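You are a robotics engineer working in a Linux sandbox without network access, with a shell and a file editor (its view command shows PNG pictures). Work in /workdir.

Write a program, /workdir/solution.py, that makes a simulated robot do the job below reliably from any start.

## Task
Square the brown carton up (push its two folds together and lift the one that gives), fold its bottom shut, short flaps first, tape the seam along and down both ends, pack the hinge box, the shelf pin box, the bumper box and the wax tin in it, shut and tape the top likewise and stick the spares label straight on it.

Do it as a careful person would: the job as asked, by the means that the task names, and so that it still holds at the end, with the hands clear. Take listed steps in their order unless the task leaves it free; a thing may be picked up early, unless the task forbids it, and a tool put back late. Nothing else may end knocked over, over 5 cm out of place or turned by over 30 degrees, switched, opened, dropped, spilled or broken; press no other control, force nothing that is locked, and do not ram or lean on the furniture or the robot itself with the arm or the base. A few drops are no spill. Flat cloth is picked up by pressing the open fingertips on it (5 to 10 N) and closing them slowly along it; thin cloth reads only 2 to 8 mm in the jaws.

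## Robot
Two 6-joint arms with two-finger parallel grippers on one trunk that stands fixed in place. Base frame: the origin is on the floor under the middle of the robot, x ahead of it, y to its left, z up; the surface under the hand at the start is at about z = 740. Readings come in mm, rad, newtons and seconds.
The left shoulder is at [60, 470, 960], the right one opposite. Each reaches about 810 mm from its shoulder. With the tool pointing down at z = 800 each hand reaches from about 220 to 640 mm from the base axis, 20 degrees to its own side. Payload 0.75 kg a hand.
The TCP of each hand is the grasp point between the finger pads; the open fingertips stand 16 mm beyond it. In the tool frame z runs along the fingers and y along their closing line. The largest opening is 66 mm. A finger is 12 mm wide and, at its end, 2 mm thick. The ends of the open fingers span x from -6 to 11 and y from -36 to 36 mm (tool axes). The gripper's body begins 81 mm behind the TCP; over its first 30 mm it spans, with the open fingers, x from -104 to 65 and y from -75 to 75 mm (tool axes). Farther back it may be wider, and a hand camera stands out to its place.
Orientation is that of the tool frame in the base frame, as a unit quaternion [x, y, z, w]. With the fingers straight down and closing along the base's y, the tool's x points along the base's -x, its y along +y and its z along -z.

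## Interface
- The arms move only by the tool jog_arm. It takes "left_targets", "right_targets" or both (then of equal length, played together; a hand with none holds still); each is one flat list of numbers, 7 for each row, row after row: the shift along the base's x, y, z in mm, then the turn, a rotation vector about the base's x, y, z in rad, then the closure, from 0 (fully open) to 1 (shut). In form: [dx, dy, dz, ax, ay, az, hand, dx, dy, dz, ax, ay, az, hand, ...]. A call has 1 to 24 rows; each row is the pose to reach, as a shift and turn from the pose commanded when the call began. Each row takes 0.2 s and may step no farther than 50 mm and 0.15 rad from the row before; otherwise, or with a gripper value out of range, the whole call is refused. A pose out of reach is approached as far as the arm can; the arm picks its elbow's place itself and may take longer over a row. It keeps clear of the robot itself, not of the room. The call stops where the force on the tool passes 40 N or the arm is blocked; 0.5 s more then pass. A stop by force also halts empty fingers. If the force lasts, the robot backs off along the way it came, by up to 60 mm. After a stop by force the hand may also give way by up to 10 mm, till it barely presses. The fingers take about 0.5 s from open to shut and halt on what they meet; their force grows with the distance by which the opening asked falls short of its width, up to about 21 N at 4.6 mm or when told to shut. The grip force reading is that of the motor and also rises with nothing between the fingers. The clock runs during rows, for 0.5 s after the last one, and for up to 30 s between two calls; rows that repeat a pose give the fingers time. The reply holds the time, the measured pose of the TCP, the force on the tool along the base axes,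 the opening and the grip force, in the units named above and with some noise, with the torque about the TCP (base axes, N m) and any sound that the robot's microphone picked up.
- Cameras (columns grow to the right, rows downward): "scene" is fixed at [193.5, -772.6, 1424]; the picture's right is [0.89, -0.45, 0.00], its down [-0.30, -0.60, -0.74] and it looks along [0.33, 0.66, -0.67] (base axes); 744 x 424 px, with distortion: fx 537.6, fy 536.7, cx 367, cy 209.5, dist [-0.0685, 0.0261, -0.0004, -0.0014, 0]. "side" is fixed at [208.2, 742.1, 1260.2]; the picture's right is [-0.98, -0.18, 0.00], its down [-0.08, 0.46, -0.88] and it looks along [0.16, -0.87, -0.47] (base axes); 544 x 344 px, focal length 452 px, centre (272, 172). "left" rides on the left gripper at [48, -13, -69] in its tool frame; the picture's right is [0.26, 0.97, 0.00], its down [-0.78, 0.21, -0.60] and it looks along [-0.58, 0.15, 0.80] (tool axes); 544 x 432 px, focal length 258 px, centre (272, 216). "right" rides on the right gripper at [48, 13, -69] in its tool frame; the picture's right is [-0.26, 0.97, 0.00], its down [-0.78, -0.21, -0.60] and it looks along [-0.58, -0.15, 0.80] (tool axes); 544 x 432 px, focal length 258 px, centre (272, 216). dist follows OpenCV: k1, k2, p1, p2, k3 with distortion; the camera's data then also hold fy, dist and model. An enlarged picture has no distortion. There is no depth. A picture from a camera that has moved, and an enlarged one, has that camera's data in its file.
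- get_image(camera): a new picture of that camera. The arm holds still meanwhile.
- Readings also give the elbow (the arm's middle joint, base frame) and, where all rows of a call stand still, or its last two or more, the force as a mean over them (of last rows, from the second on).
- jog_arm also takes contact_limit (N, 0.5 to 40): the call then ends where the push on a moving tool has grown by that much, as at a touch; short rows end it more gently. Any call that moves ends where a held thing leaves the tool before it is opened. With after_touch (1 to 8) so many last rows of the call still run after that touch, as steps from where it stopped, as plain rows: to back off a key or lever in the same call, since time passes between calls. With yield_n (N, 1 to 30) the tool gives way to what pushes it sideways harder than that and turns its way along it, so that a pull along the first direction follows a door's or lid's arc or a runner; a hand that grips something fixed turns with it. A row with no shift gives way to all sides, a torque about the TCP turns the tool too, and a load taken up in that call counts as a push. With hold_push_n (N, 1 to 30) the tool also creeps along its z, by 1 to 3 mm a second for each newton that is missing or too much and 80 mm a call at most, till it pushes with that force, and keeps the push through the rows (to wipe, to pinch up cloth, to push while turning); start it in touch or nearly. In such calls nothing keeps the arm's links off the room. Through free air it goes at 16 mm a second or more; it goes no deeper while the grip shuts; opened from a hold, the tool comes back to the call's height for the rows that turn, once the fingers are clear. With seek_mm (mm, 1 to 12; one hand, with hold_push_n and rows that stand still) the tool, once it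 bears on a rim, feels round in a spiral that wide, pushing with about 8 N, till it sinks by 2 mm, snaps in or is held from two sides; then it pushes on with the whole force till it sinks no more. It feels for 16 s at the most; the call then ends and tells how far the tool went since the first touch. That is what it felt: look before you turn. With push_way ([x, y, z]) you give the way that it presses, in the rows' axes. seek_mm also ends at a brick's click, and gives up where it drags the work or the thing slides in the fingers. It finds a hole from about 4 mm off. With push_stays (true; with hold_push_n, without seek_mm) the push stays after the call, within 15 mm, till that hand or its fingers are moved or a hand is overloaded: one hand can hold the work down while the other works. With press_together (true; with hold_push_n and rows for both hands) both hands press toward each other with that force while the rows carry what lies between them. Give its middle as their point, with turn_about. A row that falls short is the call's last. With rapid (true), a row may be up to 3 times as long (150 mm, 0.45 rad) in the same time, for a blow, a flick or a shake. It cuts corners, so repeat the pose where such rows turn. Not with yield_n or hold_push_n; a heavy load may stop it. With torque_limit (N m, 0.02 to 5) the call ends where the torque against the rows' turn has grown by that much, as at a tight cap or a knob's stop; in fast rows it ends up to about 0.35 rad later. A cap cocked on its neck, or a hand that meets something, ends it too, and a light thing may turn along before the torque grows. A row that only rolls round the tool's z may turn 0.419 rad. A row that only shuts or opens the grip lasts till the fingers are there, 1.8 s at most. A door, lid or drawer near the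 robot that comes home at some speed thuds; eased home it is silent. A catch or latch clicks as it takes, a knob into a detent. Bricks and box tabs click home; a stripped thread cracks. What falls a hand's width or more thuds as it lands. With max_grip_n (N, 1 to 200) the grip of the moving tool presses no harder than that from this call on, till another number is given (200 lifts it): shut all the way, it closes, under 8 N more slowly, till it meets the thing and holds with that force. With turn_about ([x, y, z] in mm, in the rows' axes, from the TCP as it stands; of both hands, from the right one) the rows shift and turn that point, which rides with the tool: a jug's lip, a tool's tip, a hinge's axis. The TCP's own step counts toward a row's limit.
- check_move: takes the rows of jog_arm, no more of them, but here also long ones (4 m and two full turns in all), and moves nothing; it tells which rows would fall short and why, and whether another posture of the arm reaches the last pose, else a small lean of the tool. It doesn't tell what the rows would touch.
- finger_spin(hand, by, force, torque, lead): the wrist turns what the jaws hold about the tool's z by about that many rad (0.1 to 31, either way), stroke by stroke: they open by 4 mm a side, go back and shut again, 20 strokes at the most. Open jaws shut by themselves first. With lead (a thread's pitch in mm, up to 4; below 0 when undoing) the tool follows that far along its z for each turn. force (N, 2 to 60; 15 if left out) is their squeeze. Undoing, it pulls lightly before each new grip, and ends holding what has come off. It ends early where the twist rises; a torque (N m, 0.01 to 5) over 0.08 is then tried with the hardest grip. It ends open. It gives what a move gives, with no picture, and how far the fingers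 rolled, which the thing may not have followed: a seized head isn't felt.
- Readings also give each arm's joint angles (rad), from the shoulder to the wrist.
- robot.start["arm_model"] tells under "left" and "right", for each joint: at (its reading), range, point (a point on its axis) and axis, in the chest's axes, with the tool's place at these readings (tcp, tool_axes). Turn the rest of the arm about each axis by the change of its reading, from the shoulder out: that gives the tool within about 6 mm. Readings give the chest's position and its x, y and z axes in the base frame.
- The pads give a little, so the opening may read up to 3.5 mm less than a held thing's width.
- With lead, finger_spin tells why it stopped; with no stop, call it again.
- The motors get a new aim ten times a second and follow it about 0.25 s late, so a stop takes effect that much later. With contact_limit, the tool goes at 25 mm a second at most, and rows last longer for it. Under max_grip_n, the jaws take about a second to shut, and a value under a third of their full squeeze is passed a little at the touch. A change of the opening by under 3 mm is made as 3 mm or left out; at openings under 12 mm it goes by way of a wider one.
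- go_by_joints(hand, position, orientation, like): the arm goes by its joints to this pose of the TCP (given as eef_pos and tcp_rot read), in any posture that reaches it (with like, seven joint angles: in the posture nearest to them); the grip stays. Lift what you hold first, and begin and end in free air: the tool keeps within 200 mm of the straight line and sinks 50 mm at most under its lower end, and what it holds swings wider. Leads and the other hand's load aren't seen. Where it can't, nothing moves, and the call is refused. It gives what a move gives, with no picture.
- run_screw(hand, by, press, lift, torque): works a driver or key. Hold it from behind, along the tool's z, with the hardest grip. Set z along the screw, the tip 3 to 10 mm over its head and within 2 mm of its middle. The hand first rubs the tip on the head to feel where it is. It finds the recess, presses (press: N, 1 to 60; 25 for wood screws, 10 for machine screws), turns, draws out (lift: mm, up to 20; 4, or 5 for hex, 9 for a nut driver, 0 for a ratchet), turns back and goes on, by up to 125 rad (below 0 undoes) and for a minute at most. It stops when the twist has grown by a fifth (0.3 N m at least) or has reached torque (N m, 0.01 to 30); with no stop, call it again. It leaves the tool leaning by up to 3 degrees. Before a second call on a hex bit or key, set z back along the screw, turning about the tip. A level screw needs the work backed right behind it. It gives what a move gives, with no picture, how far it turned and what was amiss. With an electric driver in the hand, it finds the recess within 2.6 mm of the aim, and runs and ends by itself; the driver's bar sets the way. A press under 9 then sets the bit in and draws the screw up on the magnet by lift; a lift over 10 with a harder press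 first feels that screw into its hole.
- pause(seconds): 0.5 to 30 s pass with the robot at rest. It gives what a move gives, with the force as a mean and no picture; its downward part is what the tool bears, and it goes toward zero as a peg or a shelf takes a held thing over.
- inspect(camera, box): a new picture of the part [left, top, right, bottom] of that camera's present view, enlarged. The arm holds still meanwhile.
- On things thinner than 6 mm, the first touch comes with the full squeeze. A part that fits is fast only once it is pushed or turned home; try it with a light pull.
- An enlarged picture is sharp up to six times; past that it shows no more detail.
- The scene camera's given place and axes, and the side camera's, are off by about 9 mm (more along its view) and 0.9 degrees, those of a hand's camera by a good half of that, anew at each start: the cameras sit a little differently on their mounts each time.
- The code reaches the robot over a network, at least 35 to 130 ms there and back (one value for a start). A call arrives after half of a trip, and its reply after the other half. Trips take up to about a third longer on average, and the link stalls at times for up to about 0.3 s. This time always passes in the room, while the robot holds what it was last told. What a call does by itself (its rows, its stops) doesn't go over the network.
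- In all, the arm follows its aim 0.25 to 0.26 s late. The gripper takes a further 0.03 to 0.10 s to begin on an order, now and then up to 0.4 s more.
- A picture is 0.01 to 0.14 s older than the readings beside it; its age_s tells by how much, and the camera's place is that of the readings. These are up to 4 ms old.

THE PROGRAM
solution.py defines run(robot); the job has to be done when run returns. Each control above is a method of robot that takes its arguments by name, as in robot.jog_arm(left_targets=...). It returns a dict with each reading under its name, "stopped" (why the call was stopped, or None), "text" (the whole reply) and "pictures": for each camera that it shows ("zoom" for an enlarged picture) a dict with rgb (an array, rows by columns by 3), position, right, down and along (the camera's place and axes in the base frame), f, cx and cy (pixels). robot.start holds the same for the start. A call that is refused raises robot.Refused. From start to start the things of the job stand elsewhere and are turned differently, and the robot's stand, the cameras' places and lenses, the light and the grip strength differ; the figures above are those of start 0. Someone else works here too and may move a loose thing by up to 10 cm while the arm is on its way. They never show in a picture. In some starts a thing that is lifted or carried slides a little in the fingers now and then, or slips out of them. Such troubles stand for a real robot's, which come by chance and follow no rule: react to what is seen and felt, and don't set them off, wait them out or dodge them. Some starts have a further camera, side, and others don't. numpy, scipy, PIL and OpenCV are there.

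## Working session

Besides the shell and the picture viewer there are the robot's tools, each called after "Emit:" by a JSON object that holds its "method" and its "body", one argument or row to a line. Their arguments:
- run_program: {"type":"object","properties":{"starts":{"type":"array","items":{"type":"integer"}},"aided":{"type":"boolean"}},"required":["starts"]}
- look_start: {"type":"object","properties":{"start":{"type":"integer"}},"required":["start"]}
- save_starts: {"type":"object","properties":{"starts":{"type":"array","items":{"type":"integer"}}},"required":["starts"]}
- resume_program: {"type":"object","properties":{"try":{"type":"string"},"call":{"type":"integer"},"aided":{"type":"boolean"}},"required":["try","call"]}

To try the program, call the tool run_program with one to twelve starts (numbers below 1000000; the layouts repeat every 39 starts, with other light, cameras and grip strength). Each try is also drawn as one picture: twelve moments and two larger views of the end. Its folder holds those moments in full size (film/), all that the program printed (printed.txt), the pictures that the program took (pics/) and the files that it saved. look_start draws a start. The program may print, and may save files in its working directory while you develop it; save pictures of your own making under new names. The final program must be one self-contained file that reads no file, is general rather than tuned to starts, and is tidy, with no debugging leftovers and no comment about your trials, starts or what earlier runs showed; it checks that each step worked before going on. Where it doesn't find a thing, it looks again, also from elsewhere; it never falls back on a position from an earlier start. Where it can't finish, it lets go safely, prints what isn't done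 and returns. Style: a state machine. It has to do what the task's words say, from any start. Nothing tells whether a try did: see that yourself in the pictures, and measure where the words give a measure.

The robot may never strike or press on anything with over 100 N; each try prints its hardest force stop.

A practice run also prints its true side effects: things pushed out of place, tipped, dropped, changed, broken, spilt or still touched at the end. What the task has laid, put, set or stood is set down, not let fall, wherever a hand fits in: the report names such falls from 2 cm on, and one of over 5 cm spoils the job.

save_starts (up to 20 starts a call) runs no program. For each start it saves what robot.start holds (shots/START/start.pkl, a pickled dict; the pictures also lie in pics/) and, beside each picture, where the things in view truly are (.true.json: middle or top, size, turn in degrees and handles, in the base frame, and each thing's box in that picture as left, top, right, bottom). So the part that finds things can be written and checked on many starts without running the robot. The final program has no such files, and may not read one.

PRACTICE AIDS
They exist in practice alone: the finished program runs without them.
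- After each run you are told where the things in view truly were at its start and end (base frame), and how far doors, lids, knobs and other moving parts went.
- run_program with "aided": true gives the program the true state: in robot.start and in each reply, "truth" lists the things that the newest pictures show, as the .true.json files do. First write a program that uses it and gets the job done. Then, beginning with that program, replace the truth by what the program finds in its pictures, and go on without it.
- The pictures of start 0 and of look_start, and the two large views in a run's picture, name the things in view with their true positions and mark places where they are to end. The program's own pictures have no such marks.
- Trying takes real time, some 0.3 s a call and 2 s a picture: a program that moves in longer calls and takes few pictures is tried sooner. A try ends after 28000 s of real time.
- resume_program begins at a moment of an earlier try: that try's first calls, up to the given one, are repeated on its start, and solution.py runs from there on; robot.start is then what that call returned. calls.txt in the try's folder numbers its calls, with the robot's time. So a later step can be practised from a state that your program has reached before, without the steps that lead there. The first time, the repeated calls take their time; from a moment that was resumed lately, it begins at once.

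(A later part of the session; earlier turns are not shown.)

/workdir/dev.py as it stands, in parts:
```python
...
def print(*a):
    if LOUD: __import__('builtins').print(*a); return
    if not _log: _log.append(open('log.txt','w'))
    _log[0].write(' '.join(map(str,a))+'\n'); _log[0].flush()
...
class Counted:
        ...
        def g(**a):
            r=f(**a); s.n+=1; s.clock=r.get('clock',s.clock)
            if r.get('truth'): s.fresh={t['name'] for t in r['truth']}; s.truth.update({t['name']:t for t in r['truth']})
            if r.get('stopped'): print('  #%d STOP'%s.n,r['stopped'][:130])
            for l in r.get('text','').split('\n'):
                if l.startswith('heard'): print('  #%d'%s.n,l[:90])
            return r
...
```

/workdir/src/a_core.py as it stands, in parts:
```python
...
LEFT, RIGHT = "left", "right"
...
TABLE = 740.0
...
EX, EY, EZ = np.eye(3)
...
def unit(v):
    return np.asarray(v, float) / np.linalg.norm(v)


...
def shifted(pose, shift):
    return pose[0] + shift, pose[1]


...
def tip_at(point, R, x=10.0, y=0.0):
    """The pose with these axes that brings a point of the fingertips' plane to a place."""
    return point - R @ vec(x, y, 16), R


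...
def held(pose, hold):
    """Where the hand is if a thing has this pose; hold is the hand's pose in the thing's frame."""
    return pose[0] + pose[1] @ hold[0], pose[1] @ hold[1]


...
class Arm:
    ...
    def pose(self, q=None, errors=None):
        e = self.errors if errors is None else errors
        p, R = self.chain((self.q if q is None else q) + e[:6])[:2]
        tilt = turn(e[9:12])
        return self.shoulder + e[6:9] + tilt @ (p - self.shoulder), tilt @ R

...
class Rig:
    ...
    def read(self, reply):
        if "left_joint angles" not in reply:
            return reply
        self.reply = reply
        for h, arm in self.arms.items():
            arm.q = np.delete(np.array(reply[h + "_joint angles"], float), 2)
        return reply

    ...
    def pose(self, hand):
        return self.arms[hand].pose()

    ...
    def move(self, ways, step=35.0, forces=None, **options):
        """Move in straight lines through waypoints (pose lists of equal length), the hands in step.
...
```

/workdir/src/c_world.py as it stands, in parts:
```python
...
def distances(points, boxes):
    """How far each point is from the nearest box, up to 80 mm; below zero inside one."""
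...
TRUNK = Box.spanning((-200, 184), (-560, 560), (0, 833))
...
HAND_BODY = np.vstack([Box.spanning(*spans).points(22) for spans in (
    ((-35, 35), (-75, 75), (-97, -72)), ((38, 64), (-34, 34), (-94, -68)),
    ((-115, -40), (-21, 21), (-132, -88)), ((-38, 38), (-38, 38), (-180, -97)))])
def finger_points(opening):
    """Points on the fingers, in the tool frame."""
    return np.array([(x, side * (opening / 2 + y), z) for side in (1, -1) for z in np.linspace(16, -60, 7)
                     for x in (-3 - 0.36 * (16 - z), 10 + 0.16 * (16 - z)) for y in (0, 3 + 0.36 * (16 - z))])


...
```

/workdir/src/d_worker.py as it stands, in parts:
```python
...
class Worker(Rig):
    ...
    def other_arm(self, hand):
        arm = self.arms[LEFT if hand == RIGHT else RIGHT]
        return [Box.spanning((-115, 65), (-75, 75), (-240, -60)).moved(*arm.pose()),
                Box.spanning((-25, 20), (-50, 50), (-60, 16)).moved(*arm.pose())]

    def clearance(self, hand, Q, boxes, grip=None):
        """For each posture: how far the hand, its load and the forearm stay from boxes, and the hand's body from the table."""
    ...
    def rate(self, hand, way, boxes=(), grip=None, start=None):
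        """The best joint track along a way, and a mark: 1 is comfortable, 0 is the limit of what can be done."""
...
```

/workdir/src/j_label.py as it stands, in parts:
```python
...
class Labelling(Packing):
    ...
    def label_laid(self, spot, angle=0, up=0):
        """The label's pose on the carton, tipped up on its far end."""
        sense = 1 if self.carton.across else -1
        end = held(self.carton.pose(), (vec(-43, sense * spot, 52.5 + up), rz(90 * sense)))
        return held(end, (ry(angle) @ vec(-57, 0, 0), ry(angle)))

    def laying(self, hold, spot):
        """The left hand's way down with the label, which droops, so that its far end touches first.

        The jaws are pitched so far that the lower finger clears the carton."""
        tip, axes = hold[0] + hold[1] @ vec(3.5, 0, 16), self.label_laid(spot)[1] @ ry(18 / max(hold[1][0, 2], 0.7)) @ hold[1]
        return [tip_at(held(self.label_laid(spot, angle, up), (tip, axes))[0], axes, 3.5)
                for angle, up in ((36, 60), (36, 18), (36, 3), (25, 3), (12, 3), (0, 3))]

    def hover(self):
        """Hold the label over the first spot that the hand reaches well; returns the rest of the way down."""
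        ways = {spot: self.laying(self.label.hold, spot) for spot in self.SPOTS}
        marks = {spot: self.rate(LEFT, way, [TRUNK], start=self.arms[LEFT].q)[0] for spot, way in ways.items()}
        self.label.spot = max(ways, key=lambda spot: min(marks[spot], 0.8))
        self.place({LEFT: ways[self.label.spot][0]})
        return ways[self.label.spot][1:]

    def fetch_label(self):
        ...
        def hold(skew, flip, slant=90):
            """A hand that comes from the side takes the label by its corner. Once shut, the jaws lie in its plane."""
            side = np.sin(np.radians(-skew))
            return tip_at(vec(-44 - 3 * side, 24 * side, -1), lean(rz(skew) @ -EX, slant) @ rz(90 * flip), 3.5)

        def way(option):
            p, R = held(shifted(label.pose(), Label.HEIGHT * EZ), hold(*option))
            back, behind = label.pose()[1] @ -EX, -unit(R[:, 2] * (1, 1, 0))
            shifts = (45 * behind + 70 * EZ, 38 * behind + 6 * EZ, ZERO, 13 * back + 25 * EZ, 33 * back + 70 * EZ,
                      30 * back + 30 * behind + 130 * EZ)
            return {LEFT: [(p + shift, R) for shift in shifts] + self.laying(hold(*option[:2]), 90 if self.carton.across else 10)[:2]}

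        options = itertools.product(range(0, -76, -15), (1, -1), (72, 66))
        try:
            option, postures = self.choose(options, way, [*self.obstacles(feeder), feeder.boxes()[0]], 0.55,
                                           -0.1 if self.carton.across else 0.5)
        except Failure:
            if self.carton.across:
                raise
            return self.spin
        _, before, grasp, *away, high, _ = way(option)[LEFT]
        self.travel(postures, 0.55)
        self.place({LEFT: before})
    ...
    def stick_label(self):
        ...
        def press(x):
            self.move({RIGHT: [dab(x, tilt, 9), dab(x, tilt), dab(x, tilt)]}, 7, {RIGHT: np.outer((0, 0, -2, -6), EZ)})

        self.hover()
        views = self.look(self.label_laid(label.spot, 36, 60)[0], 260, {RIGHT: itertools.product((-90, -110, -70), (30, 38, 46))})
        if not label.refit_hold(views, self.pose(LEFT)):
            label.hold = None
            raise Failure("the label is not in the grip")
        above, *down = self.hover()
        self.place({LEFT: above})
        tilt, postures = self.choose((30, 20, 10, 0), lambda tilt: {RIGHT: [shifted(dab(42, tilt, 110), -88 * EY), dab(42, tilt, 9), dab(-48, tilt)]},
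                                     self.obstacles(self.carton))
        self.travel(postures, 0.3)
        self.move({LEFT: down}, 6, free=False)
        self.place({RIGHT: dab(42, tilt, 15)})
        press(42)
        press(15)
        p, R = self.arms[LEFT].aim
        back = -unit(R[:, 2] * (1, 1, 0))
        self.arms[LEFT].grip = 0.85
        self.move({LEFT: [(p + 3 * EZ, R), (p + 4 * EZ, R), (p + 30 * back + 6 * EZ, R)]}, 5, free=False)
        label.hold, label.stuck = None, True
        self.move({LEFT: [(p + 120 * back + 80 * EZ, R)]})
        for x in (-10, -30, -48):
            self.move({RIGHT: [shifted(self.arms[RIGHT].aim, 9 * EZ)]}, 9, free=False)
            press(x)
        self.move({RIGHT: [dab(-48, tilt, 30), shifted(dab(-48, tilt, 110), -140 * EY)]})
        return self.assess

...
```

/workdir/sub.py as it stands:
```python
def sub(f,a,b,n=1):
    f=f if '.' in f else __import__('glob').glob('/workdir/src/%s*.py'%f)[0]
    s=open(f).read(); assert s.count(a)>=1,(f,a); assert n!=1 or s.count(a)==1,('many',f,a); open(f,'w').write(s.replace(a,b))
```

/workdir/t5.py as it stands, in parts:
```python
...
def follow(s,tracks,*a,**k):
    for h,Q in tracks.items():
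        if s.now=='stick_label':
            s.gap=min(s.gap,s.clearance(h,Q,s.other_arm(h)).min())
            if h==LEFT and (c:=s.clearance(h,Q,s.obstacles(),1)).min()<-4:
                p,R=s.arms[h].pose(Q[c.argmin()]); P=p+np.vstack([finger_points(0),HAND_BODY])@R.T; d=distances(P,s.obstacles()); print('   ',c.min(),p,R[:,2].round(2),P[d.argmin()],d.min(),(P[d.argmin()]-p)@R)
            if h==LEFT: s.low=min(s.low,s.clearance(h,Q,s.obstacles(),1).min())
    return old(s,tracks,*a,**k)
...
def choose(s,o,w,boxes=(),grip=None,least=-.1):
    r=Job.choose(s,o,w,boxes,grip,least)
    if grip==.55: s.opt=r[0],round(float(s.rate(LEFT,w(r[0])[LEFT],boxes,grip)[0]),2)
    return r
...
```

```bash
cd /workdir && cat src/f_erect.py
```

```text
# ------------------------------------------- squaring the carton, turning it

class Squaring(namedtuple("Squaring", "origin axes x shift flip slant")):
    """The hands' poses while the flat carton opens to an angle: the left one blocks a fold, the right one lifts the other.

    They meet the folds at x, and take the carton to the right by shift."""

    TILT = 18

    def point(self, angle, y, z):
        return self.origin + self.axes @ vec(self.x, y - self.shift * np.clip((angle - 50) / 35, 0, 1), z)

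    def lifter(self, angle, out=0, up=0, depth=None):
        """One fingertip reaches below the top of the fold by depth; by default so far that the other comes to bear."""
        cos, sin = np.cos(np.radians(angle)), np.sin(np.radians(angle))
        depth = depth or np.interp(angle, (70, 84), (16, 20.4))
        y = -35 - 171 * cos - 3.7 * sin + depth * min(np.tan(np.radians(self.TILT)), cos / sin)
        return tip_at(self.point(angle, y - out, 7 + 170 * sin - depth + up),
                      self.axes @ rx(self.TILT) @ rz(90 - 90 * self.flip) @ DOWN, 3.5, -33 * self.flip)

    def blocker(self, angle, out=0, up=0):
        azimuth, tilt = self.slant
        return tip_at(self.point(angle, 204 + out, 13 * np.sin(np.radians(tilt)) + up),
                      lean(self.axes @ rz(azimuth) @ EY, tilt) @ rz(180))


class Erecting(Preparing):
    """The states that square the carton up, stand it on an end, spin it and roll it over."""

    def lay_out(self):
        """Choose where the carton is to be squared up and where it is to stand."""
        def cost(move):
            return np.linalg.norm(move[:2]) / 600 + abs(move[2] - swing) / 50

        self.station = self.choose_station(-150)
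        swing = np.clip(self.flat.place[2], -8, 16) - self.flat.place[2]
        moves = sorted(corners(np.arange(-135, 91, 15), np.arange(-45, 106, 15), {swing, swing / 2, 0}), key=cost)
        fixed = [TRUNK, *self.feeder.boxes(), *self.gun.boxes()]
        best = -np.inf, None
        for move in moves:
            place = self.flat.place + move
            if move.any() and distances(self.flat.boxes(place)[0].points(25), fixed).min() < 12:
                continue
            mark = self.plan_squaring(place, fixed)[0] - cost(move)
            if mark > best[0]:
                best = mark, place
            if best[0] > 0.8 - cost(move):
                break
        self.bench = best[1]
        return self.clear

    def choose_station(self, y):
        """A place near this y at which the carton has room to spin."""
        wish = vec(np.clip(self.table.front + 110, 350, 385), y)
        places = corners(wish[0] + np.arange(-15, 16, 5), y + np.arange(-60, 61, 5), (TABLE + 20,))
        room = distances(places[:, None] + drum(0, 0, 152, (0,)), [*self.feeder.boxes(), *self.gun.boxes()]).min(1)
        return places[np.argmax(10 * np.minimum(room, 22) - np.linalg.norm(places[:, :2] - wish, axis=1)), :2]

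    def see_carton(self, hands=HANDS):
        """Look at the carton from both sides and bring what is known of it up to date.

        Once its bottom is shut, its outline is much the same every way up; the tape tells whether it has turned."""
        guesses = [self.carton, *filter(None, [self.former])]
        for tilts, turns in (((45, 35, 55), (10, 30, -10, 50)), ((30, 20), (50, 70, 30))):
            sights = {h: [(SIDE[h] * (90 + turn_), tilt) for turn_ in turns for tilt in tilts] for h in hands}
            views = self.look(self.carton.pose()[0] + 20 * EZ, 400, sights)
            fits = [copy.copy(guess) for guess in guesses]
            marks = [guess.refit(views, self.table) for guess in fits]
            if max(marks) > 0.7:
                marks = [mark + 0.05 * guess.taped(views, -1 if guess.floored else 1).sum() for mark, guess in zip(marks, fits)]
                marks[0] += 0.08
                vars(self.carton).update(vars(fits[np.argmax(marks)]))
                self.former, self.marks = None, marks
                return views
        raise Failure("the carton is not as it should be")

    def see_flat(self):
        centre = self.flat.pose()[0]
        views = self.look(centre, 400, {h: [(SIDE[h] * (90 + a), tilt) for tilt in (35, 45) for a in (10, 30, 50)] for h in HANDS})
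        if not (self.flat.refit(views) or self.flat.search(views, self.table)):
            self.find(self.flat)

    def drag(self):
        """Slide the flat carton under the fingertips to where it can be squared up. Towed by an end, it turns as well."""
        flat, spread = self.flat, 15000.0  # the square of the radius at which the table's friction acts
        for _ in range(7):
            self.see_flat()
            centre, axes = flat.pose()
            (across, along, _), swing = (self.bench - flat.place) * (1, 1, 0) @ axes, np.radians(self.bench[2] - flat.place[2])
            if np.hypot(across, along) < 12 and abs(swing) < 0.11:
                break
            if abs(swing) > 0.11:
                across = np.copysign(max(abs(across), spread * abs(swing) / 140), across)
            lever = np.clip(-spread * swing * across / (across ** 2 + 400), -140, 140)

            def way(option):
                share, azimuth, tilt = option
                y = 10 + share * lever
                move = axes @ vec(across * (1 + (y - 10) ** 2 / spread), along, 0)
                touch = tip_at(centre + axes @ vec(0, y, np.interp(y, (35, 204), (13, 7))), axes @ rz(azimuth) @ lean(-EX, tilt), 3.5)
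                there = shifted(touch, move + 8 * unit(move))
                return {RIGHT: [shifted(touch, 40 * EZ), touch, there, shifted(there, 40 * EZ)]}

            option, postures = self.choose(itertools.product((1, 0.6, 0.3, 0), (90, 45, 0, 135), (0, 8)), way, self.obstacles(flat), 0)
            _, touch, there, _ = way(option)[RIGHT]
            self.travel(postures, 0)
            self.place({RIGHT: shifted(touch, 8 * EZ)})
            self.move({RIGHT: [touch]}, 8, {RIGHT: [ZERO, -8 * EZ]})
            self.move({RIGHT: [there]}, 10, {RIGHT: -8 * EZ + 4 * unit(there[0] - touch[0])})
            self.lift_off({RIGHT: [40 * EZ]})
            flat.place = flat.place + axes @ vec(across, along, 0) + vec(0, 0, np.degrees(-option[0] * lever * across / spread))
        else:
            self.see_flat()
        return self.crack

    def plan_squaring(self, place, boxes, angle=2):
        """The mark of the best way to square the carton up at a place, that way, and the postures to begin in."""
        origin, axes = self.flat.pose(place)
        tube = Carton()
        for shift in (0, 30, 60, 90, 120):
            tube.place, tube.shear = vec(*(origin + axes @ vec(0, 146 - shift, 0))[:2], place[2]), 135
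            if min(distances(box.points(30), boxes).min() for box in tube.boxes()) > 12:
                break
        best = -np.inf, None, None
        for x in (-10, -25, 8):
            lifts = []
            for flip in (1, -1):
                plan = Squaring(origin, axes, x, shift, flip, None)
                way = [plan.lifter(angle, 12, 50), plan.lifter(angle, 12, 4), *map(plan.lifter, np.linspace(angle + 8, 135, 6))]
                lifts.append((*self.rate(RIGHT, way, boxes, 0), plan))
            lift_mark, lift, plan = max(lifts, key=lambda result: result[0])
            if lift_mark <= best[0]:
                continue
            for slant in ((0, 25), (20, 25), (35, 25), (0, 30), (20, 30), (35, 30), (20, 35), (35, 35)):
                plan = plan._replace(slant=slant)
                way = [plan.blocker(0, 8, 50), plan.blocker(0, 8), plan.blocker(90), plan.blocker(90, 90, 90)]
                mark, block = self.rate(LEFT, way, boxes, 1)
                mark = min(lift_mark, mark - (slant[1] - 25) / 20)
                if mark > max(best[0], -0.6):
                    best = mark, plan, {LEFT: block[0], RIGHT: lift[0]}
                if best[0] > 0.8:
                    return best
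        return best

    def reach_folds(self, angle):
        """Set the left fingertips on the table beside one fold, with the right hand over the other."""
        _, plan, postures = self.plan_squaring(self.flat.place if angle == 2 else self.bench,
                                               self.obstacles(self.flat, self.carton), angle)
        if not plan:
            raise Failure("the hands cannot get at the carton's folds")
        self.arms[LEFT].grip, self.arms[RIGHT].grip = 1, 0
        self.travel(postures)
        self.place({LEFT: plan.blocker(0, 8, 6), RIGHT: plan.lifter(angle, 12, 9 if angle == 2 else 0)})
        self.move({LEFT: [plan.blocker(0, 8)]}, 4, {LEFT: [ZERO, -8 * EZ]})
        return plan

    def push_folds(self, plan, stages, up=0, depth=None):
        """Go through stages: angle, gap, push along the carton, and how hard the left and the right hand press down."""
        along = plan.axes[:, 1]
        self.move({LEFT: [plan.blocker(a, gap) for a, gap, *_ in stages[1:]],
                   RIGHT: [plan.lifter(a, gap, up, depth) for a, gap, *_ in stages[1:]]}, 7,
                  {LEFT: [-f * along - z * EZ for *_, f, z, _ in stages], RIGHT: [f * along - z * EZ for *_, f, _, z in stages]})

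    def crack(self):
        """Push the folds together and lift the one that gives. Lying flat, it gives only to a push at mid thickness."""
        plan = self.reach_folds(2)
        self.move({RIGHT: [plan.lifter(2, 12, 0, 12)]}, 4, {RIGHT: [ZERO, -5 * EZ]})
        up = self.pose(RIGHT)[0][2] - self.arms[RIGHT].aim[0][2] + (0, -1.5, 1.5, -3, 0.7)[self.failures["crack"] % 5]
        self.place({RIGHT: plan.lifter(2, 8, up, 3.5)}, 1, 3)
        give = max(abs(np.diff([arm.lead(arm.q, k * plan.axes[:, 1])[0] for k in (0, 1)])[0]) for arm in self.arms.values())
        push = min(16, 0.105 / give)
        stages = [(2, 8, 0, 8, 0), *((2, 0, f, 10, 0) for f in np.linspace(2, push, 5))]
        self.push_folds(plan, stages, up, 3.5)
        span = apart(*map(self.pose, HANDS))[0]
        stages = [stages[-1], *((a, 0, push, 10, 0) for a in (6, 10, 16)), (22, 0, 0.8 * push, 8, 0), (30, 0, 0.6 * push, 6, 0)]
        self.push_folds(plan, stages, up, 3.5)
        opened = 8 < span - apart(*map(self.pose, HANDS))[0] < 24
        stages = [stages[-1], *((a, 0, 7, 5, 0) for a in (40, 50, 60, 50, 40))] if opened else [(30, 0, 0, 3, 0)]
        self.push_folds(plan, [*stages, (30, 0, 3, 3, 0), *((a, 4, 0, 2, 0) for a in (22, 12, 5)[:1 if opened else 3])], up, 3.5)
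        self.move({h: [shifted(self.pose(h), SIDE[h] * 20 * plan.axes[:, 1] + z * EZ) for z in (3, 60)] for h in HANDS})
        if not opened:
            raise Failure("the carton does not open")
        self.carton.place, self.carton.shear, self.flat.place = self.flat.place, 16, None
        return self.assess

    def square(self):
        """Push on, and bend the walls so far past square that they spring back to square."""
        carton = self.carton
        self.bench = carton.place - rz(carton.place[2]) @ vec(0, 84 - 85 * np.cos(np.radians(carton.shear)), 0)
        plan = self.reach_folds(carton.shear)
        angles = np.linspace(carton.shear, 82, 8)
        self.push_folds(plan, [(angles[0], 8, 0, 8, 0), *((a, 0, 7, 5, 0) for a in angles), (87, 0, 6, 3, 7), (92, 0, 6, 3, 15)])
        self.move({LEFT: [plan.blocker(90, 25, 25), plan.blocker(90, 90, 90)]})
        self.withdraw(LEFT)
        self.move({RIGHT: [plan.lifter(a) for a in range(99, 135, 7)]}, 10, {RIGHT: 5 * plan.axes[:, 1] - 14 * EZ})
        self.wait(10)
        self.move({RIGHT: [plan.lifter(a, 0, 4) for a in range(127, 70, -7)]}, 12, free=False)
        self.move({RIGHT: [plan.lifter(72, 15, 20), plan.lifter(72, 20, 70)]})
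        carton.place, carton.shear = vec(*plan.point(90, 75, 0)[:2], carton.place[2]), 86
        return self.assess

    def spin(self):
        """Give the standing carton a quarter turn: two fingertips push opposite walls."""
        carton = self.carton
        across = carton.across
        start, end = carton.place + vec(0, 0, 90) * across, vec(*self.station, -90)
        half, lever = (124, 60) if across else (89, 90)
        height, shares = carton.pose()[0][2] + 30, np.linspace(0, 1, 10)

        def at(h, style, k, out=0, up=0):
            x, y, yaw = start + k * (end - start)
            point = vec(x, y, height + up) + SIDE[h] * rz(yaw) @ vec(-half - out - np.interp(yaw, (-45, 0), (0, 8)), lever, 0)
            return tip_at(point, lean(rz(style[0]) @ EY * SIDE[h], style[1]), -3)

        def way(h, style):
            return [at(h, style, 0, 20, 65), at(h, style, 0, 18), *(at(h, style, k) for k in shares),
                    at(h, style, 1, 20), at(h, style, 1, 20, 65)]

        ways, postures = {}, {}
        for h in HANDS:
            styles = itertools.product((2 - 6 * SIDE[h], -12 * SIDE[h], 8 * SIDE[h]), (50, 42, 58, 35))
            style, posture = self.choose(styles, lambda style: {h: way(h, style)}, self.obstacles(carton), 1)
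            ways[h], postures[h] = way(h, style), posture[h]
        self.travel(postures, 1)
        self.place({h: ways[h][1] for h in HANDS}, 3)
        self.former, carton.place = copy.copy(carton), vec(*self.station, 0 if across else -90)
        pushes = [ZERO, *(rz(-90 * k) @ EX * (0.5 + 1.5 * carton.floored) for k in shares), ZERO]
        self.move({h: ways[h][2:-1] for h in HANDS}, 12, {h: SIDE[h] * np.array(pushes) for h in HANDS})
        self.move({h: ways[h][-1:] for h in HANDS})
        if across:
            self.pressed = self.pressed[::-1]
        return self.assess

    def shift(self):
        """Clamp the standing carton by its ends and slide it to its station."""
        carton = self.carton
        start, goal, height = carton.place, vec(*self.station, 0), carton.pose()[0][2] + 32

        def at(h, slant, k, out=0, up=0):
            x, y, yaw = start + k * (goal - start)
            back = SIDE[h] * rz(yaw) @ EY
            return tip_at(vec(x, y, height + up) + (124 + out) * back, lean(back, slant), -6)

        def ways(slant):
            return {h: [at(h, slant, 0, 30, 70), at(h, slant, 0, 14), at(h, slant, 1), at(h, slant, 1, 30, 70)] for h in HANDS}

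        slant, postures = self.choose((76, 68, 58), ways, self.obstacles(carton), 0)
        stages = [(0, 0, 0), (0, 0, 0), (0, 0, 3), (0, 0, 7), (1, 0, 7), (1, 0, 7), (1, 0, 3), (1, 0, 0), (1, 4, 0), (1, 20, 0)]
        drag = (0.5 + carton.floored) * unit((goal - start) * (1, 1, 0))
        self.travel(postures, 0)
        self.place({h: way[1] for h, way in ways(slant).items()})
        self.move({h: [at(h, slant, k, out) for k, out, _ in stages[1:]] for h in HANDS}, 8,
                  {h: [-SIDE[h] * f * EY + drag * k * (f > 0) for k, _, f in stages] for h in HANDS})
        carton.place = goal
        self.move({h: way[-1:] for h, way in ways(slant).items()})
        return self.assess

    def roll(self):
        """Clamp the carton by its ends and roll it away from the robot, so that its open end faces the robot."""
        carton = self.carton
        start, fixed = carton.place, self.obstacles(carton)

        def pose(goal, angle, lift=0):
            x, y, yaw = start + angle / 90 * (goal - start)
            t = np.radians(angle)
            return vec(x, y, TABLE + 89 * np.sin(t) + 136 * np.cos(t) + lift), rz(yaw) @ ry(angle)

        def at(h, option, angle, lift=0, out=0):
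            slant, x, goal, twist = option
            back = SIDE[h] * EY
            return held(pose(goal, angle, lift), tip_at(x * EX + (124 + out) * back, ry(-twist) @ lean(back, slant), -6))

        def ways(option):
            return {h: [shifted(at(h, option, 0, 0, 30), 60 * EZ), at(h, option, 0, 0, 14), *(at(h, option, a, 14) for a in (0, 30, 60, 90)),
                        at(h, option, 90, -2, 22), shifted(at(h, option, 90, 0, 40), 90 * EZ)] for h in HANDS}

        def room(goal):
            body = Box.spanning((-89, 89), (-124, 124), (-136, 53)).points(30)
            return min(distances(p + body @ R.T, fixed).min() for p, R in (pose(goal, a) for a in (30, 60, 90)))

        def ease(goal):
            rolled.place = goal
            return min(self.plan_standing(rolled, station)[0], 0.8)

        def squeeze(stages, step):
            self.move({h: [at(h, option, *stage[:3]) for stage in stages[1:]] for h in HANDS}, step,
                      {h: [-SIDE[h] * f * EY + 0.6 * (lift > 0) * EZ for _, lift, _, f in stages] for h in HANDS})
            return apart(*map(self.pose, HANDS))[0]

        rolled, station = Carton(), self.choose_station(-155)
        rolled.floored = True
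        goals = corners((460, 435, 410), start[1] + vec(0, -25, 25, -50, 50, -75), (0,))
        goals = [(ease(goal), goal) for goal in goals if room(goal) > 10]
        goals = [goal for mark, goal in sorted(goals, key=lambda item: -item[0]) if mark > 0.3][:10]
        option, postures = self.choose(itertools.product((79, 76), (-30, -50), goals, (45, 60, 30)), ways, fixed, 0)
        self.travel(postures, 0)
        self.place({h: way[1] for h, way in ways(option).items()})
        span = squeeze([(0, 0, 0, f) for f in (0, 0, 3, 6, 9)], 6)
        self.former, self.station, rolled.place = copy.copy(carton), station, option[2]
        vars(carton).update(vars(rolled))
        for angles in ((0, 0, 10, 20, 30), (30, 40, 50), (50, 60, 70), (70, 80, 90)):
            if squeeze([(a, 14, 0, 9) for a in angles], 15) < span - 16:
                self.move({h: [shifted(self.pose(h), 50 * SIDE[h] * EY + z * EZ) for z in (10, 50)] for h in HANDS}, 15, free=False)
                raise Failure("the carton has slipped from between the hands")
        squeeze([(90, 14, 0, 9), *((90, -2, out, f) for out, f in ((0, 9), (0, 6.5), (0, 4), (0, 2), (0, 0), (3, 0), (8, 0), (22, 0)))], 6)
        self.move({h: way[-1:] for h, way in ways(option).items()})
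        return self.assess

    def plan_standing(self, carton, station):
        """The mark of the best way to pinch a lying carton's upper flap and swing it up, that way, and the posture to begin in."""
        start, yaw, shear = carton.pose()[0], carton.place[2], np.radians(carton.shear)
        rise, boxes = 52.5 if carton.floored else 136, self.obstacles(self.carton)
        best = -1, None, None
        for skew, y, flip in itertools.product((25, 40, 10, 55), (0, -25), (1, -1)):
            def at(angle, lift=0, depth=115):
                k, t = angle / 90, np.radians(angle)
                centre = vec(*(start[:2] + k * (station - start[:2])), TABLE + 89 * np.cos(t) + rise * np.sin(t) + lift)
                hold = vec(86.5 * np.sin(shear), y - 86.5 * np.cos(shear), depth), frame(rx(skew) @ -EZ, flip * EX)
                return held((centre, rz(yaw * (1 - k)) @ ry(angle - 90)), hold)

            way = [at(0, depth=170), at(0), *(at(a, 22) for a in range(10, 81, 10)), at(90, 14), at(90), at(90, depth=175)]
            mark, Q = self.rate(RIGHT, way, boxes, 0.3)
            if mark > best[0]:
                best = mark, way, Q[0]
            if mark > 0.85:
                break
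        return best

    def stand(self):
        """Pinch the upper flap of the lying carton and swing it up, so that the carton stands on its other end."""
        carton, arm = self.carton, self.arms[RIGHT]
        mark, way, posture = self.plan_standing(carton, self.station)
        if mark < -0.1:
            raise Failure("the hand cannot get at the carton's upper flap")
        before, grasp, *swing, down, off = way
        self.park(LEFT)
        self.travel({RIGHT: posture}, 0.3)
        self.place({RIGHT: before})
        self.place({RIGHT: grasp}, step=20)
        self.grip({RIGHT: 1})
        self.former, arm.load = copy.copy(carton), 1.2 * EZ
        carton.lying, carton.place = False, vec(*self.station, 0)
        self.move({RIGHT: [*swing, down]}, 15)
        arm.load = ZERO
        self.grip({RIGHT: 0.5})
        self.move({RIGHT: [off]})
        return self.assess
```

```bash
cd /workdir && cat sub.py && python3 - <<'EOF'
exec(open('sub.py').read())
sub('j_','''        """The left hand's way down with the label, which droops, so that its far end touches first.
''','''        """The left hand's way down with the label, which droops, so that its far end touches first, and off it.
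''')
sub('j_','''        return [tip_at(held(self.label_laid(spot, angle, up), (tip, axes))[0], axes, 3.5)
                for angle, up in ((36, 60), (36, 18), (36, 3), (25, 3), (12, 3), (0, 3))]
''','''        down = [tip_at(held(self.label_laid(spot, angle, up), (tip, axes))[0], axes, 3.5)
                for angle, up in ((36, 60), (36, 18), (36, 3), (25, 3), (12, 3), (0, 3))]
        back = -unit(axes[:, 2] * (1, 1, 0))
        return [*down, shifted(down[-1], 30 * back + 6 * EZ), shifted(down[-1], 90 * back + 80 * EZ)]
''')
sub('j_','''returns the rest of the way down."""''','''returns the rest of the way."""''')
sub('j_','''        options = itertools.product(range(0, -76, -15), (1, -1), (72, 66))
        try:
            option, postures = self.choose(options, way,''','''        def can_lay(option):
            return any(self.rate(LEFT, self.laying(hold(*option[:2]), spot), [TRUNK])[0] > 0.4 for spot in self.SPOTS)

        options = filter(can_lay, itertools.product(range(0, -76, -15), (1, -1), (72, 66)))
        try:
            option, postures = self.choose(options, way,''')
sub('j_','''        above, *down = self.hover()''','''        above, *down, off, away = self.hover()''')
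sub('j_','''        p, R = self.arms[LEFT].aim
        back = -unit(R[:, 2] * (1, 1, 0))
        self.arms[LEFT].grip = 0.85
        self.move({LEFT: [(p + 3 * EZ, R), (p + 4 * EZ, R), (p + 30 * back + 6 * EZ, R)]}, 5, free=False)
        label.hold, label.stuck = None, True
        self.move({LEFT: [(p + 120 * back + 80 * EZ, R)]})
''','''        self.arms[LEFT].grip = 0.85
        self.move({LEFT: [shifted(down[-1], 3 * EZ), shifted(down[-1], 4 * EZ), off]}, 5, free=False)
        label.hold, label.stuck = None, True
        self.move({LEFT: [away]})
''')
EOF
time python3 t5.py 0 5 6 14 21 30 33 2>&1 | grep -v "^The carton"
```

```text
def sub(f,a,b,n=1):
    f=f if '.' in f else __import__('glob').glob('/workdir/src/%s*.py'%f)[0]
    s=open(f).read(); assert s.count(a)>=1,(f,a); assert n!=1 or s.count(a)==1,('many',f,a); open(f,'w').write(s.replace(a,b))
0 [ 350. -155.] ((0, 1, 72), 0.94) across False spot 50 gap 27 low -2
0 [ 383. -155.] ((0, 1, 72), 0.94) across False spot 50 gap 27 low -2
5 [ 350. -155.] ((-45, -1, 72), 0.97) across True spot 90 gap 10 low -1
5 [ 383. -155.] ((-15, -1, 66), 0.89) across True spot 90 gap -4 low -2
6 [ 350. -155.] ((-45, -1, 72), 0.96) across True spot 90 gap 10 low -1
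6 [ 383. -155.] ((-30, -1, 72), 0.96) across True spot 70 gap 15 low -2
14 [ 350. -155.] ((-45, 1, 72), 0.93) across False spot 10 gap 23 low -2
14 [ 383. -155.] ((-15, -1, 72), 0.95) across True spot 90 gap -4 low -2
21 [ 350. -155.] ((-15, -1, 72), 0.97) across False spot 50 gap 26 low -2
21 [ 383. -155.] ((-15, -1, 72), 0.97) across False spot 30 gap 26 low -2
30 [ 350. -155.] ((-45, -1, 72), 0.98) across True spot 90 gap 10 low -1
30 [ 383. -155.] ((-30, -1, 72), 0.98) across True spot 70 gap 15 low -2
33 [ 350. -155.] ((-45, -1, 72), 0.97) across True spot 90 gap 10 low -1
33 [ 383. -155.] ((-45, -1, 72), 0.97) across True spot 70 gap 10 low -1
real	0m11.413s
user	0m11.533s
sys	0m0.084s
```

```bash
cd /workdir && sed -i 's/90 \* back + 80 \* EZ/120 * back + 80 * EZ/' src/j_label.py && time python3 t5.py 0 5 6 14 21 30 33 2>&1 | grep -v "^The carton"; time python3 dry.py 0,1,7,9,17,31 -q
```

```text
0 [ 350. -155.] ((0, 1, 72), 0.94) across False spot 50 gap 27 low -2
0 [ 383. -155.] ((0, 1, 72), 0.94) across False spot 50 gap 27 low -2
5 [ 350. -155.] ((-45, -1, 72), 0.97) across True spot 90 gap 10 low -1
5 [ 383. -155.] ((-15, -1, 66), 0.89) across True spot 90 gap -2 low -2
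6 [ 350. -155.] ((-45, -1, 72), 0.96) across True spot 90 gap 10 low -1
6 [ 383. -155.] ((-30, -1, 72), 0.96) across True spot 90 gap -5 low -2
14 [ 350. -155.] ((-45, -1, 72), 0.94) across True spot 90 gap 10 low -1
14 [ 383. -155.] ((-15, -1, 72), 0.95) across True spot 90 gap -2 low -2
21 [ 350. -155.] ((-15, -1, 72), 0.97) across False spot 50 gap 26 low -2
21 [ 383. -155.] ((-15, -1, 72), 0.97) across False spot 30 gap 26 low -2
30 [ 350. -155.] ((-45, -1, 72), 0.98) across True spot 90 gap 10 low -1
30 [ 383. -155.] ((-30, -1, 72), 0.98) across True spot 90 gap -5 low -2
33 [ 350. -155.] ((-45, -1, 72), 0.97) across True spot 90 gap 10 low -1
33 [ 383. -155.] ((-45, -1, 72), 0.97) across True spot 70 gap 10 low -1
===== 0
     flat [ 463. -180.    0.] move [0. 0. 0.] station [ 383. -150.]
     square 0.67 (-25, 30, 1, (0, 25))
     square 0.65 (8, 30, 1, (0, 25))
     pack shelf pin box 0.95 [0.5, 0.31, 0.5, 0.31, 0.48] pitch 17
The carton is packed, taped and labelled; the label is 0 degrees off the seam.
===== 1
     flat [ 361. -284.   -0.] move [0. 0. 0.] station [ 350. -150.]
     square 0.97 (-10, 30, 1, (0, 25))
     square 0.96 (-10, 30, 1, (0, 25))
     pack shelf pin box 0.94 [0.48, 0.32, 0.48, 0.32, 0.49] pitch 30
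The carton is packed, taped and labelled; the label is 0 degrees off the seam.
===== 7
     flat [ 399. -187.    9.] move [0. 0. 0.] station [ 379. -150.]
     square 0.98 (-10, 0, 1, (0, 25))
     square 0.96 (-10, 0, 1, (0, 25))
     pack shelf pin box 0.95 [0.5, 0.31, 0.5, 0.31, 0.48] pitch 17
The carton is packed, taped and labelled; the label is 0 degrees off the seam.
===== 9
     flat [ 371. -140.   -2.] move [0. 0. 0.] station [ 350. -150.]
     square 0.96 (-10, 0, 1, (0, 25))
     square 0.96 (-10, 0, 1, (0, 25))
     pack shelf pin box 0.91 [0.5, 0.31, 0.5, 0.31, 0.48] pitch 0
The carton is packed, taped and labelled; the label is 0 degrees off the seam.
===== 17
     flat [ 387. -220.  -23.] move [ 0. 15. 15.] station [ 350. -150.]
     square 0.97 (-10, 0, 1, (0, 25))
     square 0.96 (-10, 0, 1, (0, 25))
     pack shelf pin box 0.96 [0.5, 0.31, 0.5, 0.31, 0.48] pitch 0
The carton is packed, taped and labelled; the label is 0 degrees off the seam.
===== 31
     flat [ 485. -316.   -3.] move [-105.   30.    0.] station [ 350. -150.]
     square 0.97 (-10, 0, 1, (0, 25))
     square 0.96 (-10, 0, 1, (0, 25))
     pack shelf pin box 0.96 [0.5, 0.31, 0.5, 0.31, 0.48] pitch 0
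The carton is packed, taped and labelled; the label is 0 degrees off the seam.
real	0m12.648s
user	0m12.638s
sys	0m0.127s

real	1m21.379s
user	1m21.451s
sys	0m0.088s
```

```bash
cd /workdir && cat src/g_close.py src/h_tape.py
```

```text
# ------------------------------------------------------ folding the flaps shut

class Folding(Erecting):
    """The states that move the flaps of the end that is up."""

    def short_flap(self, hand, angle, slant, off=0):
        """The hand's pose as it bends its short flap to an angle, and the way that it pushes."""
        axes, cos, sin = self.carton.pose()[1], np.cos(np.radians(angle)), np.sin(np.radians(angle))
        side = SIDE[hand] * axes[:, 1]
        out = cos * side + sin * EZ
        tip = self.carton.point(0, SIDE[hand] * 122, 46) + 50 * (cos * EZ - sin * side) + (3 + off) * out
        R = lean(side, np.interp(angle, (0, 90, 150), (slant, 35, 16)))
        return tip_at(tip, R, np.interp(angle, (20, 60), (-6, 10))), -out

    def short_angle(self, hand):
        """How far the hand's fingertips have bent their short flap."""
        (p, R), (centre, axes) = self.pose(hand), self.carton.pose()
        _, y, z = (p + R @ vec(10, 0, 16) - centre) @ axes
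        return np.degrees(np.arctan2(122 - SIDE[hand] * y, z - 46)) + 3

    def fold_short(self):
        """Bend both short flaps so far in that they spring back to level."""
        wanted = 150 + 4 * self.failures["fold_long"]

        def ways(slant, angles=range(0, 160, 26)):
            return {h: [shifted(self.short_flap(h, 0, slant, 40)[0], 60 * EZ), self.short_flap(h, 0, slant, 14)[0],
                        *(self.short_flap(h, a, slant)[0] for a in angles)] for h in HANDS}

        def bend(start, end):
            steps = {h: [self.short_flap(h, a, slant) for a in np.linspace(start[h], end[h], 12)] for h in HANDS}
            self.move({h: [pose for pose, _ in steps[h][1:]] for h in HANDS}, 12,
                      {h: [3.5 * (end[h] > start[h]) * way for _, way in steps[h]] for h in HANDS})

        slant, postures = self.choose((50, 42, 58, 35), ways, self.obstacles(self.carton), 0.85)
        self.travel(postures, 0.85)
        self.place({h: way[1] for h, way in ways(slant).items()}, 3)
        ends = dict.fromkeys(HANDS, wanted + 3)
        bend(dict.fromkeys(HANDS, 0), ends)
        if min(map(self.short_angle, HANDS)) < wanted:
            starts, ends = ends, {h: ends[h] + np.clip(wanted + 2 - self.short_angle(h), 0.1, 15) for h in HANDS}
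            bend(starts, ends)
        reached = min(map(self.short_angle, HANDS))
        self.wait(10)
        bend(ends, dict.fromkeys(HANDS, 60))
        self.move({h: [shifted(self.arms[h].aim, SIDE[h] * 50 * EY + 70 * EZ)] for h in HANDS})
        if reached < wanted - 8:
            raise Failure("a short flap does not go in far enough")
        self.carton.short = vec(90, 90)
        return self.assess

    def long_flap(self, hand, angle, style, off=0):
        """The hand's pose as it bends its long flap to an angle, and the force that this takes."""
        far, slant, skew = style
        axes, t = self.carton.pose()[1], np.radians(angle)
        cos, sin, side = np.cos(t), np.sin(t), (1 if hand == far else -1) * axes[:, 0]
        reach, skew = np.interp(angle, (0, 60, 90), (74, 70, 62)), np.radians(np.interp(angle, (0, 45, 90), (skew, 20, 8)))
        if angle < 0:  # under the edge of a flap that leans out
            x, z = 94 - 85 * sin + off, 39.5 + 85 * cos
        else:
            x, z = 87 - reach * sin + (2 + off + 5 * cos) * cos, 50.5 + reach * cos + (2 + off) * sin
        R = lean(np.sin(skew) * side + SIDE[hand] * np.cos(skew) * axes[:, 1], slant)
        force = np.interp(angle, (0, 60, 90), (3, 4, 9)) * (-cos * side - sin * EZ)
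        return tip_at(self.carton.point(0, 0, z) + x * side, R, np.interp(angle, (20, 60), (3, 10))), force

    def flare(self):
        """Bend both long flaps out, so that a hand finds room in the mouth."""
        carton = self.carton
        angles = np.linspace(0, 85, 12)

        def at(h, style, angle, off=0, up=0):
            far, slant, y = style
            axes, cos, sin = carton.pose()[1], np.cos(np.radians(angle)), np.sin(np.radians(angle))
            side = (1 if h == far else -1) * axes[:, 0]
            inward = sin * EZ - cos * side
            tip = carton.point(0, SIDE[h] * y, 50.5 + up) + 87 * side + 68 * (sin * side + cos * EZ) + (2 + off + 6 * cos) * inward
            return tip_at(tip, lean(SIDE[h] * axes[:, 1], slant), np.interp(angle, (20, 60), (3, 10))), -3 * inward

        def ways(style):
            return {h: [at(h, style, 0, 14, 60)[0], at(h, style, 0, 14)[0], *(at(h, style, a)[0] for a in angles[::2]),
                        at(h, style, 85)[0]] for h in HANDS}

        styles = [(far, slant, y) for y in (10, 35) for slant in (35, 45, 25) for far in (RIGHT, LEFT)]
        style, postures = self.choose(styles, ways, [*self.obstacles(carton), *carton.boxes()[6:]], 0.85)
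        self.travel(postures, 0.85)
        self.place({h: way[1] for h, way in ways(style).items()}, 3)
        self.move({h: [at(h, style, a)[0] for a in angles] for h in HANDS}, 12,
                  {h: [ZERO, *(at(h, style, a)[1] for a in angles)] for h in HANDS})
        self.wait(10)
        self.move({h: [*(at(h, style, a)[0] for a in (70, 55, 40)), at(h, style, 35, 15, 60)[0]] for h in HANDS}, 15, free=False)
        carton.long = vec(-50, -50)
        return self.assess

    def on_seam(self, hand, x, y, z=0, roll=0, finger=0):
        """The hand's pose with its fingertips on the shut flaps; rolled, with only the one at this y of the tool."""
        axes = self.carton.pose()[1]
        return tip_at(self.carton.point(x, y, 52.5 + z), axes @ ry(roll) @ lean(SIDE[hand] * EY, 55), 10, finger)

    def fold_long(self):
        """Fold both long flaps down, and leave the left hand astride the seam."""
        first = min(self.carton.long.min() - 12, 0) if self.carton.long.min() < -8 else 0
        angles = np.linspace(first, 90, int((90 - first) / 7.5) + 1)

        def ways(style):
            return {h: [shifted(self.long_flap(h, first, style, 20)[0], 60 * EZ), self.long_flap(h, first, style, 12)[0],
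                        *(self.long_flap(h, a, style)[0] for a in (*angles[::3], 90))] for h in HANDS}

        styles = [(far, slant, skew) for skew in (28, 15) for slant in (55, 63, 45) for far in (RIGHT, LEFT)]
        style, postures = self.choose(styles, ways, self.obstacles(self.carton), 0.85)
        self.travel(postures, 0.85)
        self.place({h: way[1] for h, way in ways(style).items()}, 3)
        for part in (angles[angles < 48], angles[angles > 40]):
            steps = {h: [self.long_flap(h, a, style) for a in part] for h in HANDS}
            self.move({h: [pose for pose, _ in steps[h][1:]] for h in HANDS}, 12, {h: [force for _, force in steps[h]] for h in HANDS})
            if max(apart(self.pose(h), self.arms[h].aim)[0] for h in HANDS) > 24:
                self.move({h: [self.long_flap(h, a, style, 12)[0] for a in (min(part[-1] - 40, 45), 0)] for h in HANDS}, 12, free=False)
                self.carton.short = vec(75, 75)
                raise Failure("the long flaps jam")
        side = 1 if style[0] == RIGHT else -1
        self.move({LEFT: [self.on_seam(LEFT, -28 * side, 55, 0, -12 * side, -5 * side)], RIGHT: [self.on_seam(RIGHT, 28 * side, -30)]},
                  12, {LEFT: -9 * EZ, RIGHT: -10 * EZ})
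        for opening in (28, 46, 66):  # one finger keeps its flap down while the other passes over the seam
            self.arms[LEFT].grip = closure(opening)
            self.move({LEFT: [self.on_seam(LEFT, -33 * side, 55, 0, -12 * side, -opening / 2 * side)]}, 10, {LEFT: -9 * EZ})
        self.move({LEFT: [self.on_seam(LEFT, 0, 55)]}, 8, {LEFT: [-9 * EZ, -18 * EZ]})
        self.lift_off({RIGHT: [25 * EZ, vec(0, -100, 110)]}, 25)
        self.carton.long, self.tape[:], self.pressed[:] = vec(90, 90), False, 0
        return self.check_seam


# --------------------------------------------------------------------- taping

class Taping(Folding):
    """The states that lay the tape. A strip runs up the right wall and past the middle of the seam."""

    def hold_seam(self):
        """Set the left hand astride the seam."""
        way = [self.on_seam(LEFT, 0, 85, 70), self.on_seam(LEFT, 0, 55, 8), self.on_seam(LEFT, 0, 55)]
        self.travel(self.choose([0], lambda _: {LEFT: way})[1], 0)
        self.place({LEFT: way[1]}, 3)
        self.move({LEFT: way[2:]}, 4, {LEFT: [ZERO, -18 * EZ]})
        return self.check_seam

    def gun_swung(self, place, pitch, hold, lift=0):
        """The hand's pose as the gun is tipped up on its nose at a place."""
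        nose = held(self.gun.pose(place), (Gun.NOSE, np.eye(3)))
        point = Gun.GRIP + pitch / hold[3] * (hold[:3] - Gun.GRIP)
        return held(held(shifted(nose, lift * EZ), (-ry(pitch) @ Gun.NOSE, ry(pitch))), self.gun.hand((*point, pitch)))

    def check_seam(self):
        self.see_carton([RIGHT])
        if self.carton.long.min() < 82:
            raise Failure("the long flaps are not held down")
        return self.fetch_gun

    def fetch_gun(self):
        """Take the gun by its handle. Gripped lightly, its nose stays down as it is lifted, so it swings in the jaws."""
        gun, arm = self.gun, self.arms[RIGHT]

        def way(twist):
            poses = [self.gun_swung(gun.place, pitch, Gun.HOLD) for pitch in (0, 12, 25, 37, 50)]
            poses = [shifted(poses[0], 150 * EZ), shifted(poses[0], 50 * EZ), *poses, shifted(poses[-1], 60 * EZ)]
            return [(p, rz(twist) @ R) for p, R in poses]

        for _ in range(3):
            twist, postures = self.choose((0, 4, -4, 8, -8), lambda twist: {RIGHT: way(twist)}, self.obstacles(gun), 0.1)
            self.travel(postures, 0.1)
            if self.confirm(gun, self.view(RIGHT)):
                break
        else:
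            raise Failure("the tape gun does not stay in its place")
        self.reach(RIGHT, gun, lambda: way(twist))
        *swing, up = way(twist)[3:]
        self.grip({RIGHT: 1}, max_grip_n=11)
        if not self.has_gun():
            raise Failure("the tape gun is not in the grip")
        if gun.home is None or not gun.astray and np.linalg.norm((gun.place - gun.home)[:2]) > 30:
            gun.home = gun.place
        gun.place, gun.hold, arm.load = None, Gun.HOLD, 2 * EZ
        self.move({RIGHT: swing}, 18)
        self.grip({RIGHT: 1}, max_grip_n=200)
        arm.load = 3 * EZ
        self.move({RIGHT: [up]}, 18)
        return self.return_gun if gun.astray else self.lay_tape

    def has_gun(self):
        return 16 < self.opening(RIGHT) < 27

    def check_gun(self):
        """Bring up to date how the gun sits in the jaws."""
        if not self.has_gun():
            raise Failure("the tape gun has left the grip")
        self.gun.refit_hold(self.view(RIGHT))
        p, R = self.gun.hand()
        self.arms[RIGHT].carried = (np.vstack([box.points(35) for box in self.gun.bulk[1:]]) - p) @ R

    def roller_at(self, y, z, slant=None):
        """The hand's pose with the roller at y and so high over the flaps; at the wall the gun lies as level as the table allows."""
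        roller = self.carton.point(0, y, 52.5 + z)
        if slant is None:
            slant = min(78, 60.2 + np.degrees(np.arcsin(np.clip((roller[2] - TABLE - 57) / 120, -1, 1))))
        R = self.carton.pose()[1] @ rx(slant) @ np.column_stack([-EZ, -EY, -EX])
        return held((roller - R @ Gun.ROLLER, R), self.gun.hand())

    def press_on(self, pieces, way, forces):
        """Press the roller on one piece after another, at two spots and ever harder until tape is heard to come off.

        Between the pieces it is eased, as rolling under load drags the carton along."""
        for i, spots in pieces.items():
            for force, spot in itertools.product(forces, spots):
                self.move({RIGHT: [shifted(spot, -3 * way), spot, spot]}, 4, {RIGHT: np.outer((0, 0, 0.6, 1), force * way)})
                if self.heard("rip"):
                    forces = [f for f in forces if f >= force - 2]
                    self.pressed[i] += Carton.PIECES[i][1] != 0  # on a wall in the shade, the sound tells more than the look
                    break
            self.pressed[i] += 1

    def lay_tape(self):
        carton, at, toward = self.carton, self.roller_at, self.carton.pose()[1][:, 1]
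        bare = {i: piece for i, piece in enumerate(Carton.PIECES[:10]) if not self.tape[i]}
        wall, seam = {i: z for i, (_, z) in bare.items() if z}, {i: y for i, (y, z) in bare.items() if not z}
        self.check_gun()
        way = [at(-215, 30, 45), at(-175, -42), at(-136, -42), at(-136, -10), at(-112, 28, 15), at(14, 13, 15)]
        self.travel(self.choose([0], lambda _: {RIGHT: way}, [TRUNK])[1])
        astray = (self.on_seam(LEFT, 0, 55)[0] - self.pose(LEFT)[0]) * EX
        self.move({LEFT: [shifted(self.arms[LEFT].aim, astray / 2 - 2 * EZ)]}, 2, {LEFT: -24 * EZ})
        if wall:
            self.check_gun()
            self.move({RIGHT: [at(-175, min(wall.values()))]}, 20)
            self.place({RIGHT: at(-146, min(wall.values()))})
            self.press_on({i: [at(-136, z), at(-136, z + 5)] for i, z in wall.items()}, toward, (4.5, 6, 7.5))
            carton.place[:2] += toward[:2] * np.clip((self.pose(RIGHT)[0] - self.arms[RIGHT].aim[0]) @ toward - 1, 0, 20)
            self.move({RIGHT: [at(-152, max(wall.values()) + 5), at(-150, 0), at(-140, 30, 45)]}, 15)
        if seam:
            self.move({RIGHT: [at(min(seam.values()), 30, 15)]}, 15)
            self.check_gun()
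            self.place({RIGHT: at(min(seam.values()) - 2, 21, 15)}, step=5)
            self.press_on({i: [at(y - 2, 13, 15), at(y + 5, 13, 15)] for i, y in seam.items()}, -EZ, (6, 8, 10, 13))
            self.move({RIGHT: [shifted(self.pose(RIGHT), 30 * EZ), at(-20, 140, 15)]}, 22)
        self.move({RIGHT: [at(-200, 100, 15)]}, 25)
        return self.return_gun

    def return_gun(self):
        """Set the gun's nose down, and lay it over on its side where it was."""
        gun, arm = self.gun, self.arms[RIGHT]
        self.check_gun()

        def way(twist):
            place, swing = gun.home + vec(0, 0, twist), gun.hold[3]
            return {RIGHT: [self.gun_swung(place, swing, gun.hold, 70),
                            *(self.gun_swung(place, k * swing, gun.hold) for k in (1, 0.75, 0.5, 0.25, 0))]}

        twist, postures = self.choose((0, 4, -4, 8, -8), way, [TRUNK])
        self.travel(postures)
        self.check_gun()
        self.move({RIGHT: way(twist)[RIGHT][1:]}, 15, free=False)
        gun.place, gun.hold = gun.home + vec(0, 0, twist), None
        arm.unload()
        self.move({RIGHT: [arm.aim]}, free=False)
        self.grip({RIGHT: 0.2})
        self.move({RIGHT: [shifted(arm.aim, 150 * EZ)]})
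        gun.astray = True
        self.confirm(gun, self.view(RIGHT))
        gun.astray = np.linalg.norm((gun.place - gun.home)[:2]) > 28 or abs(wrap(gun.place[2] - gun.home[2], 360)) > 20
        self.withdraw(LEFT)
        return self.assess
```

```bash
cd /workdir && python3 - <<'EOF'
s=open('t5.py').read()
s=s.replace("            s.gap=min(","            if (g:=s.clearance(h,Q,s.other_arm(h))).min()<8:\n                p,R=s.arms[h].pose(Q[g.argmin()]); P=p+np.vstack([finger_points(66*(1-s.arms[h].grip)),HAND_BODY])@R.T; d=distances(P,s.other_arm(h)); print('    gap',h,g.min().round(),p.round(),R[:,2].round(2),((P[d.argmin()]-p)@R).round(),d.min().round(),'body over table',(P[-len(HAND_BODY):,2].min()-TABLE).round())\n            s.gap=min(")
open('t5.py','w').write(s)
EOF
python3 t5.py 5 6 | grep -v "^The carton"
```

```text
5 [ 350. -155.] ((-45, -1, 72), 0.97) across True spot 90 gap 10 low -1
    gap left -2.0 [357. -98. 855.] [ 0.9 -0.3 -0.3] [-35. -75. -72.] -2.0 body over table 63.0
    gap right 2.0 [ 361. -112.  862.] [-0.2 -0.  -1. ] [-115.  -21.  -88.] 2.0 body over table 178.0
5 [ 383. -155.] ((-15, -1, 66), 0.89) across True spot 90 gap -2 low -2
6 [ 350. -155.] ((-45, -1, 72), 0.96) across True spot 90 gap 10 low -1
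    gap left -5.0 [359. -89. 854.] [ 0.8 -0.5 -0.3] [ -0. -75. -72.] -5.0 body over table 60.0
6 [ 383. -155.] ((-30, -1, 72), 0.96) across True spot 90 gap -5 low -2
```

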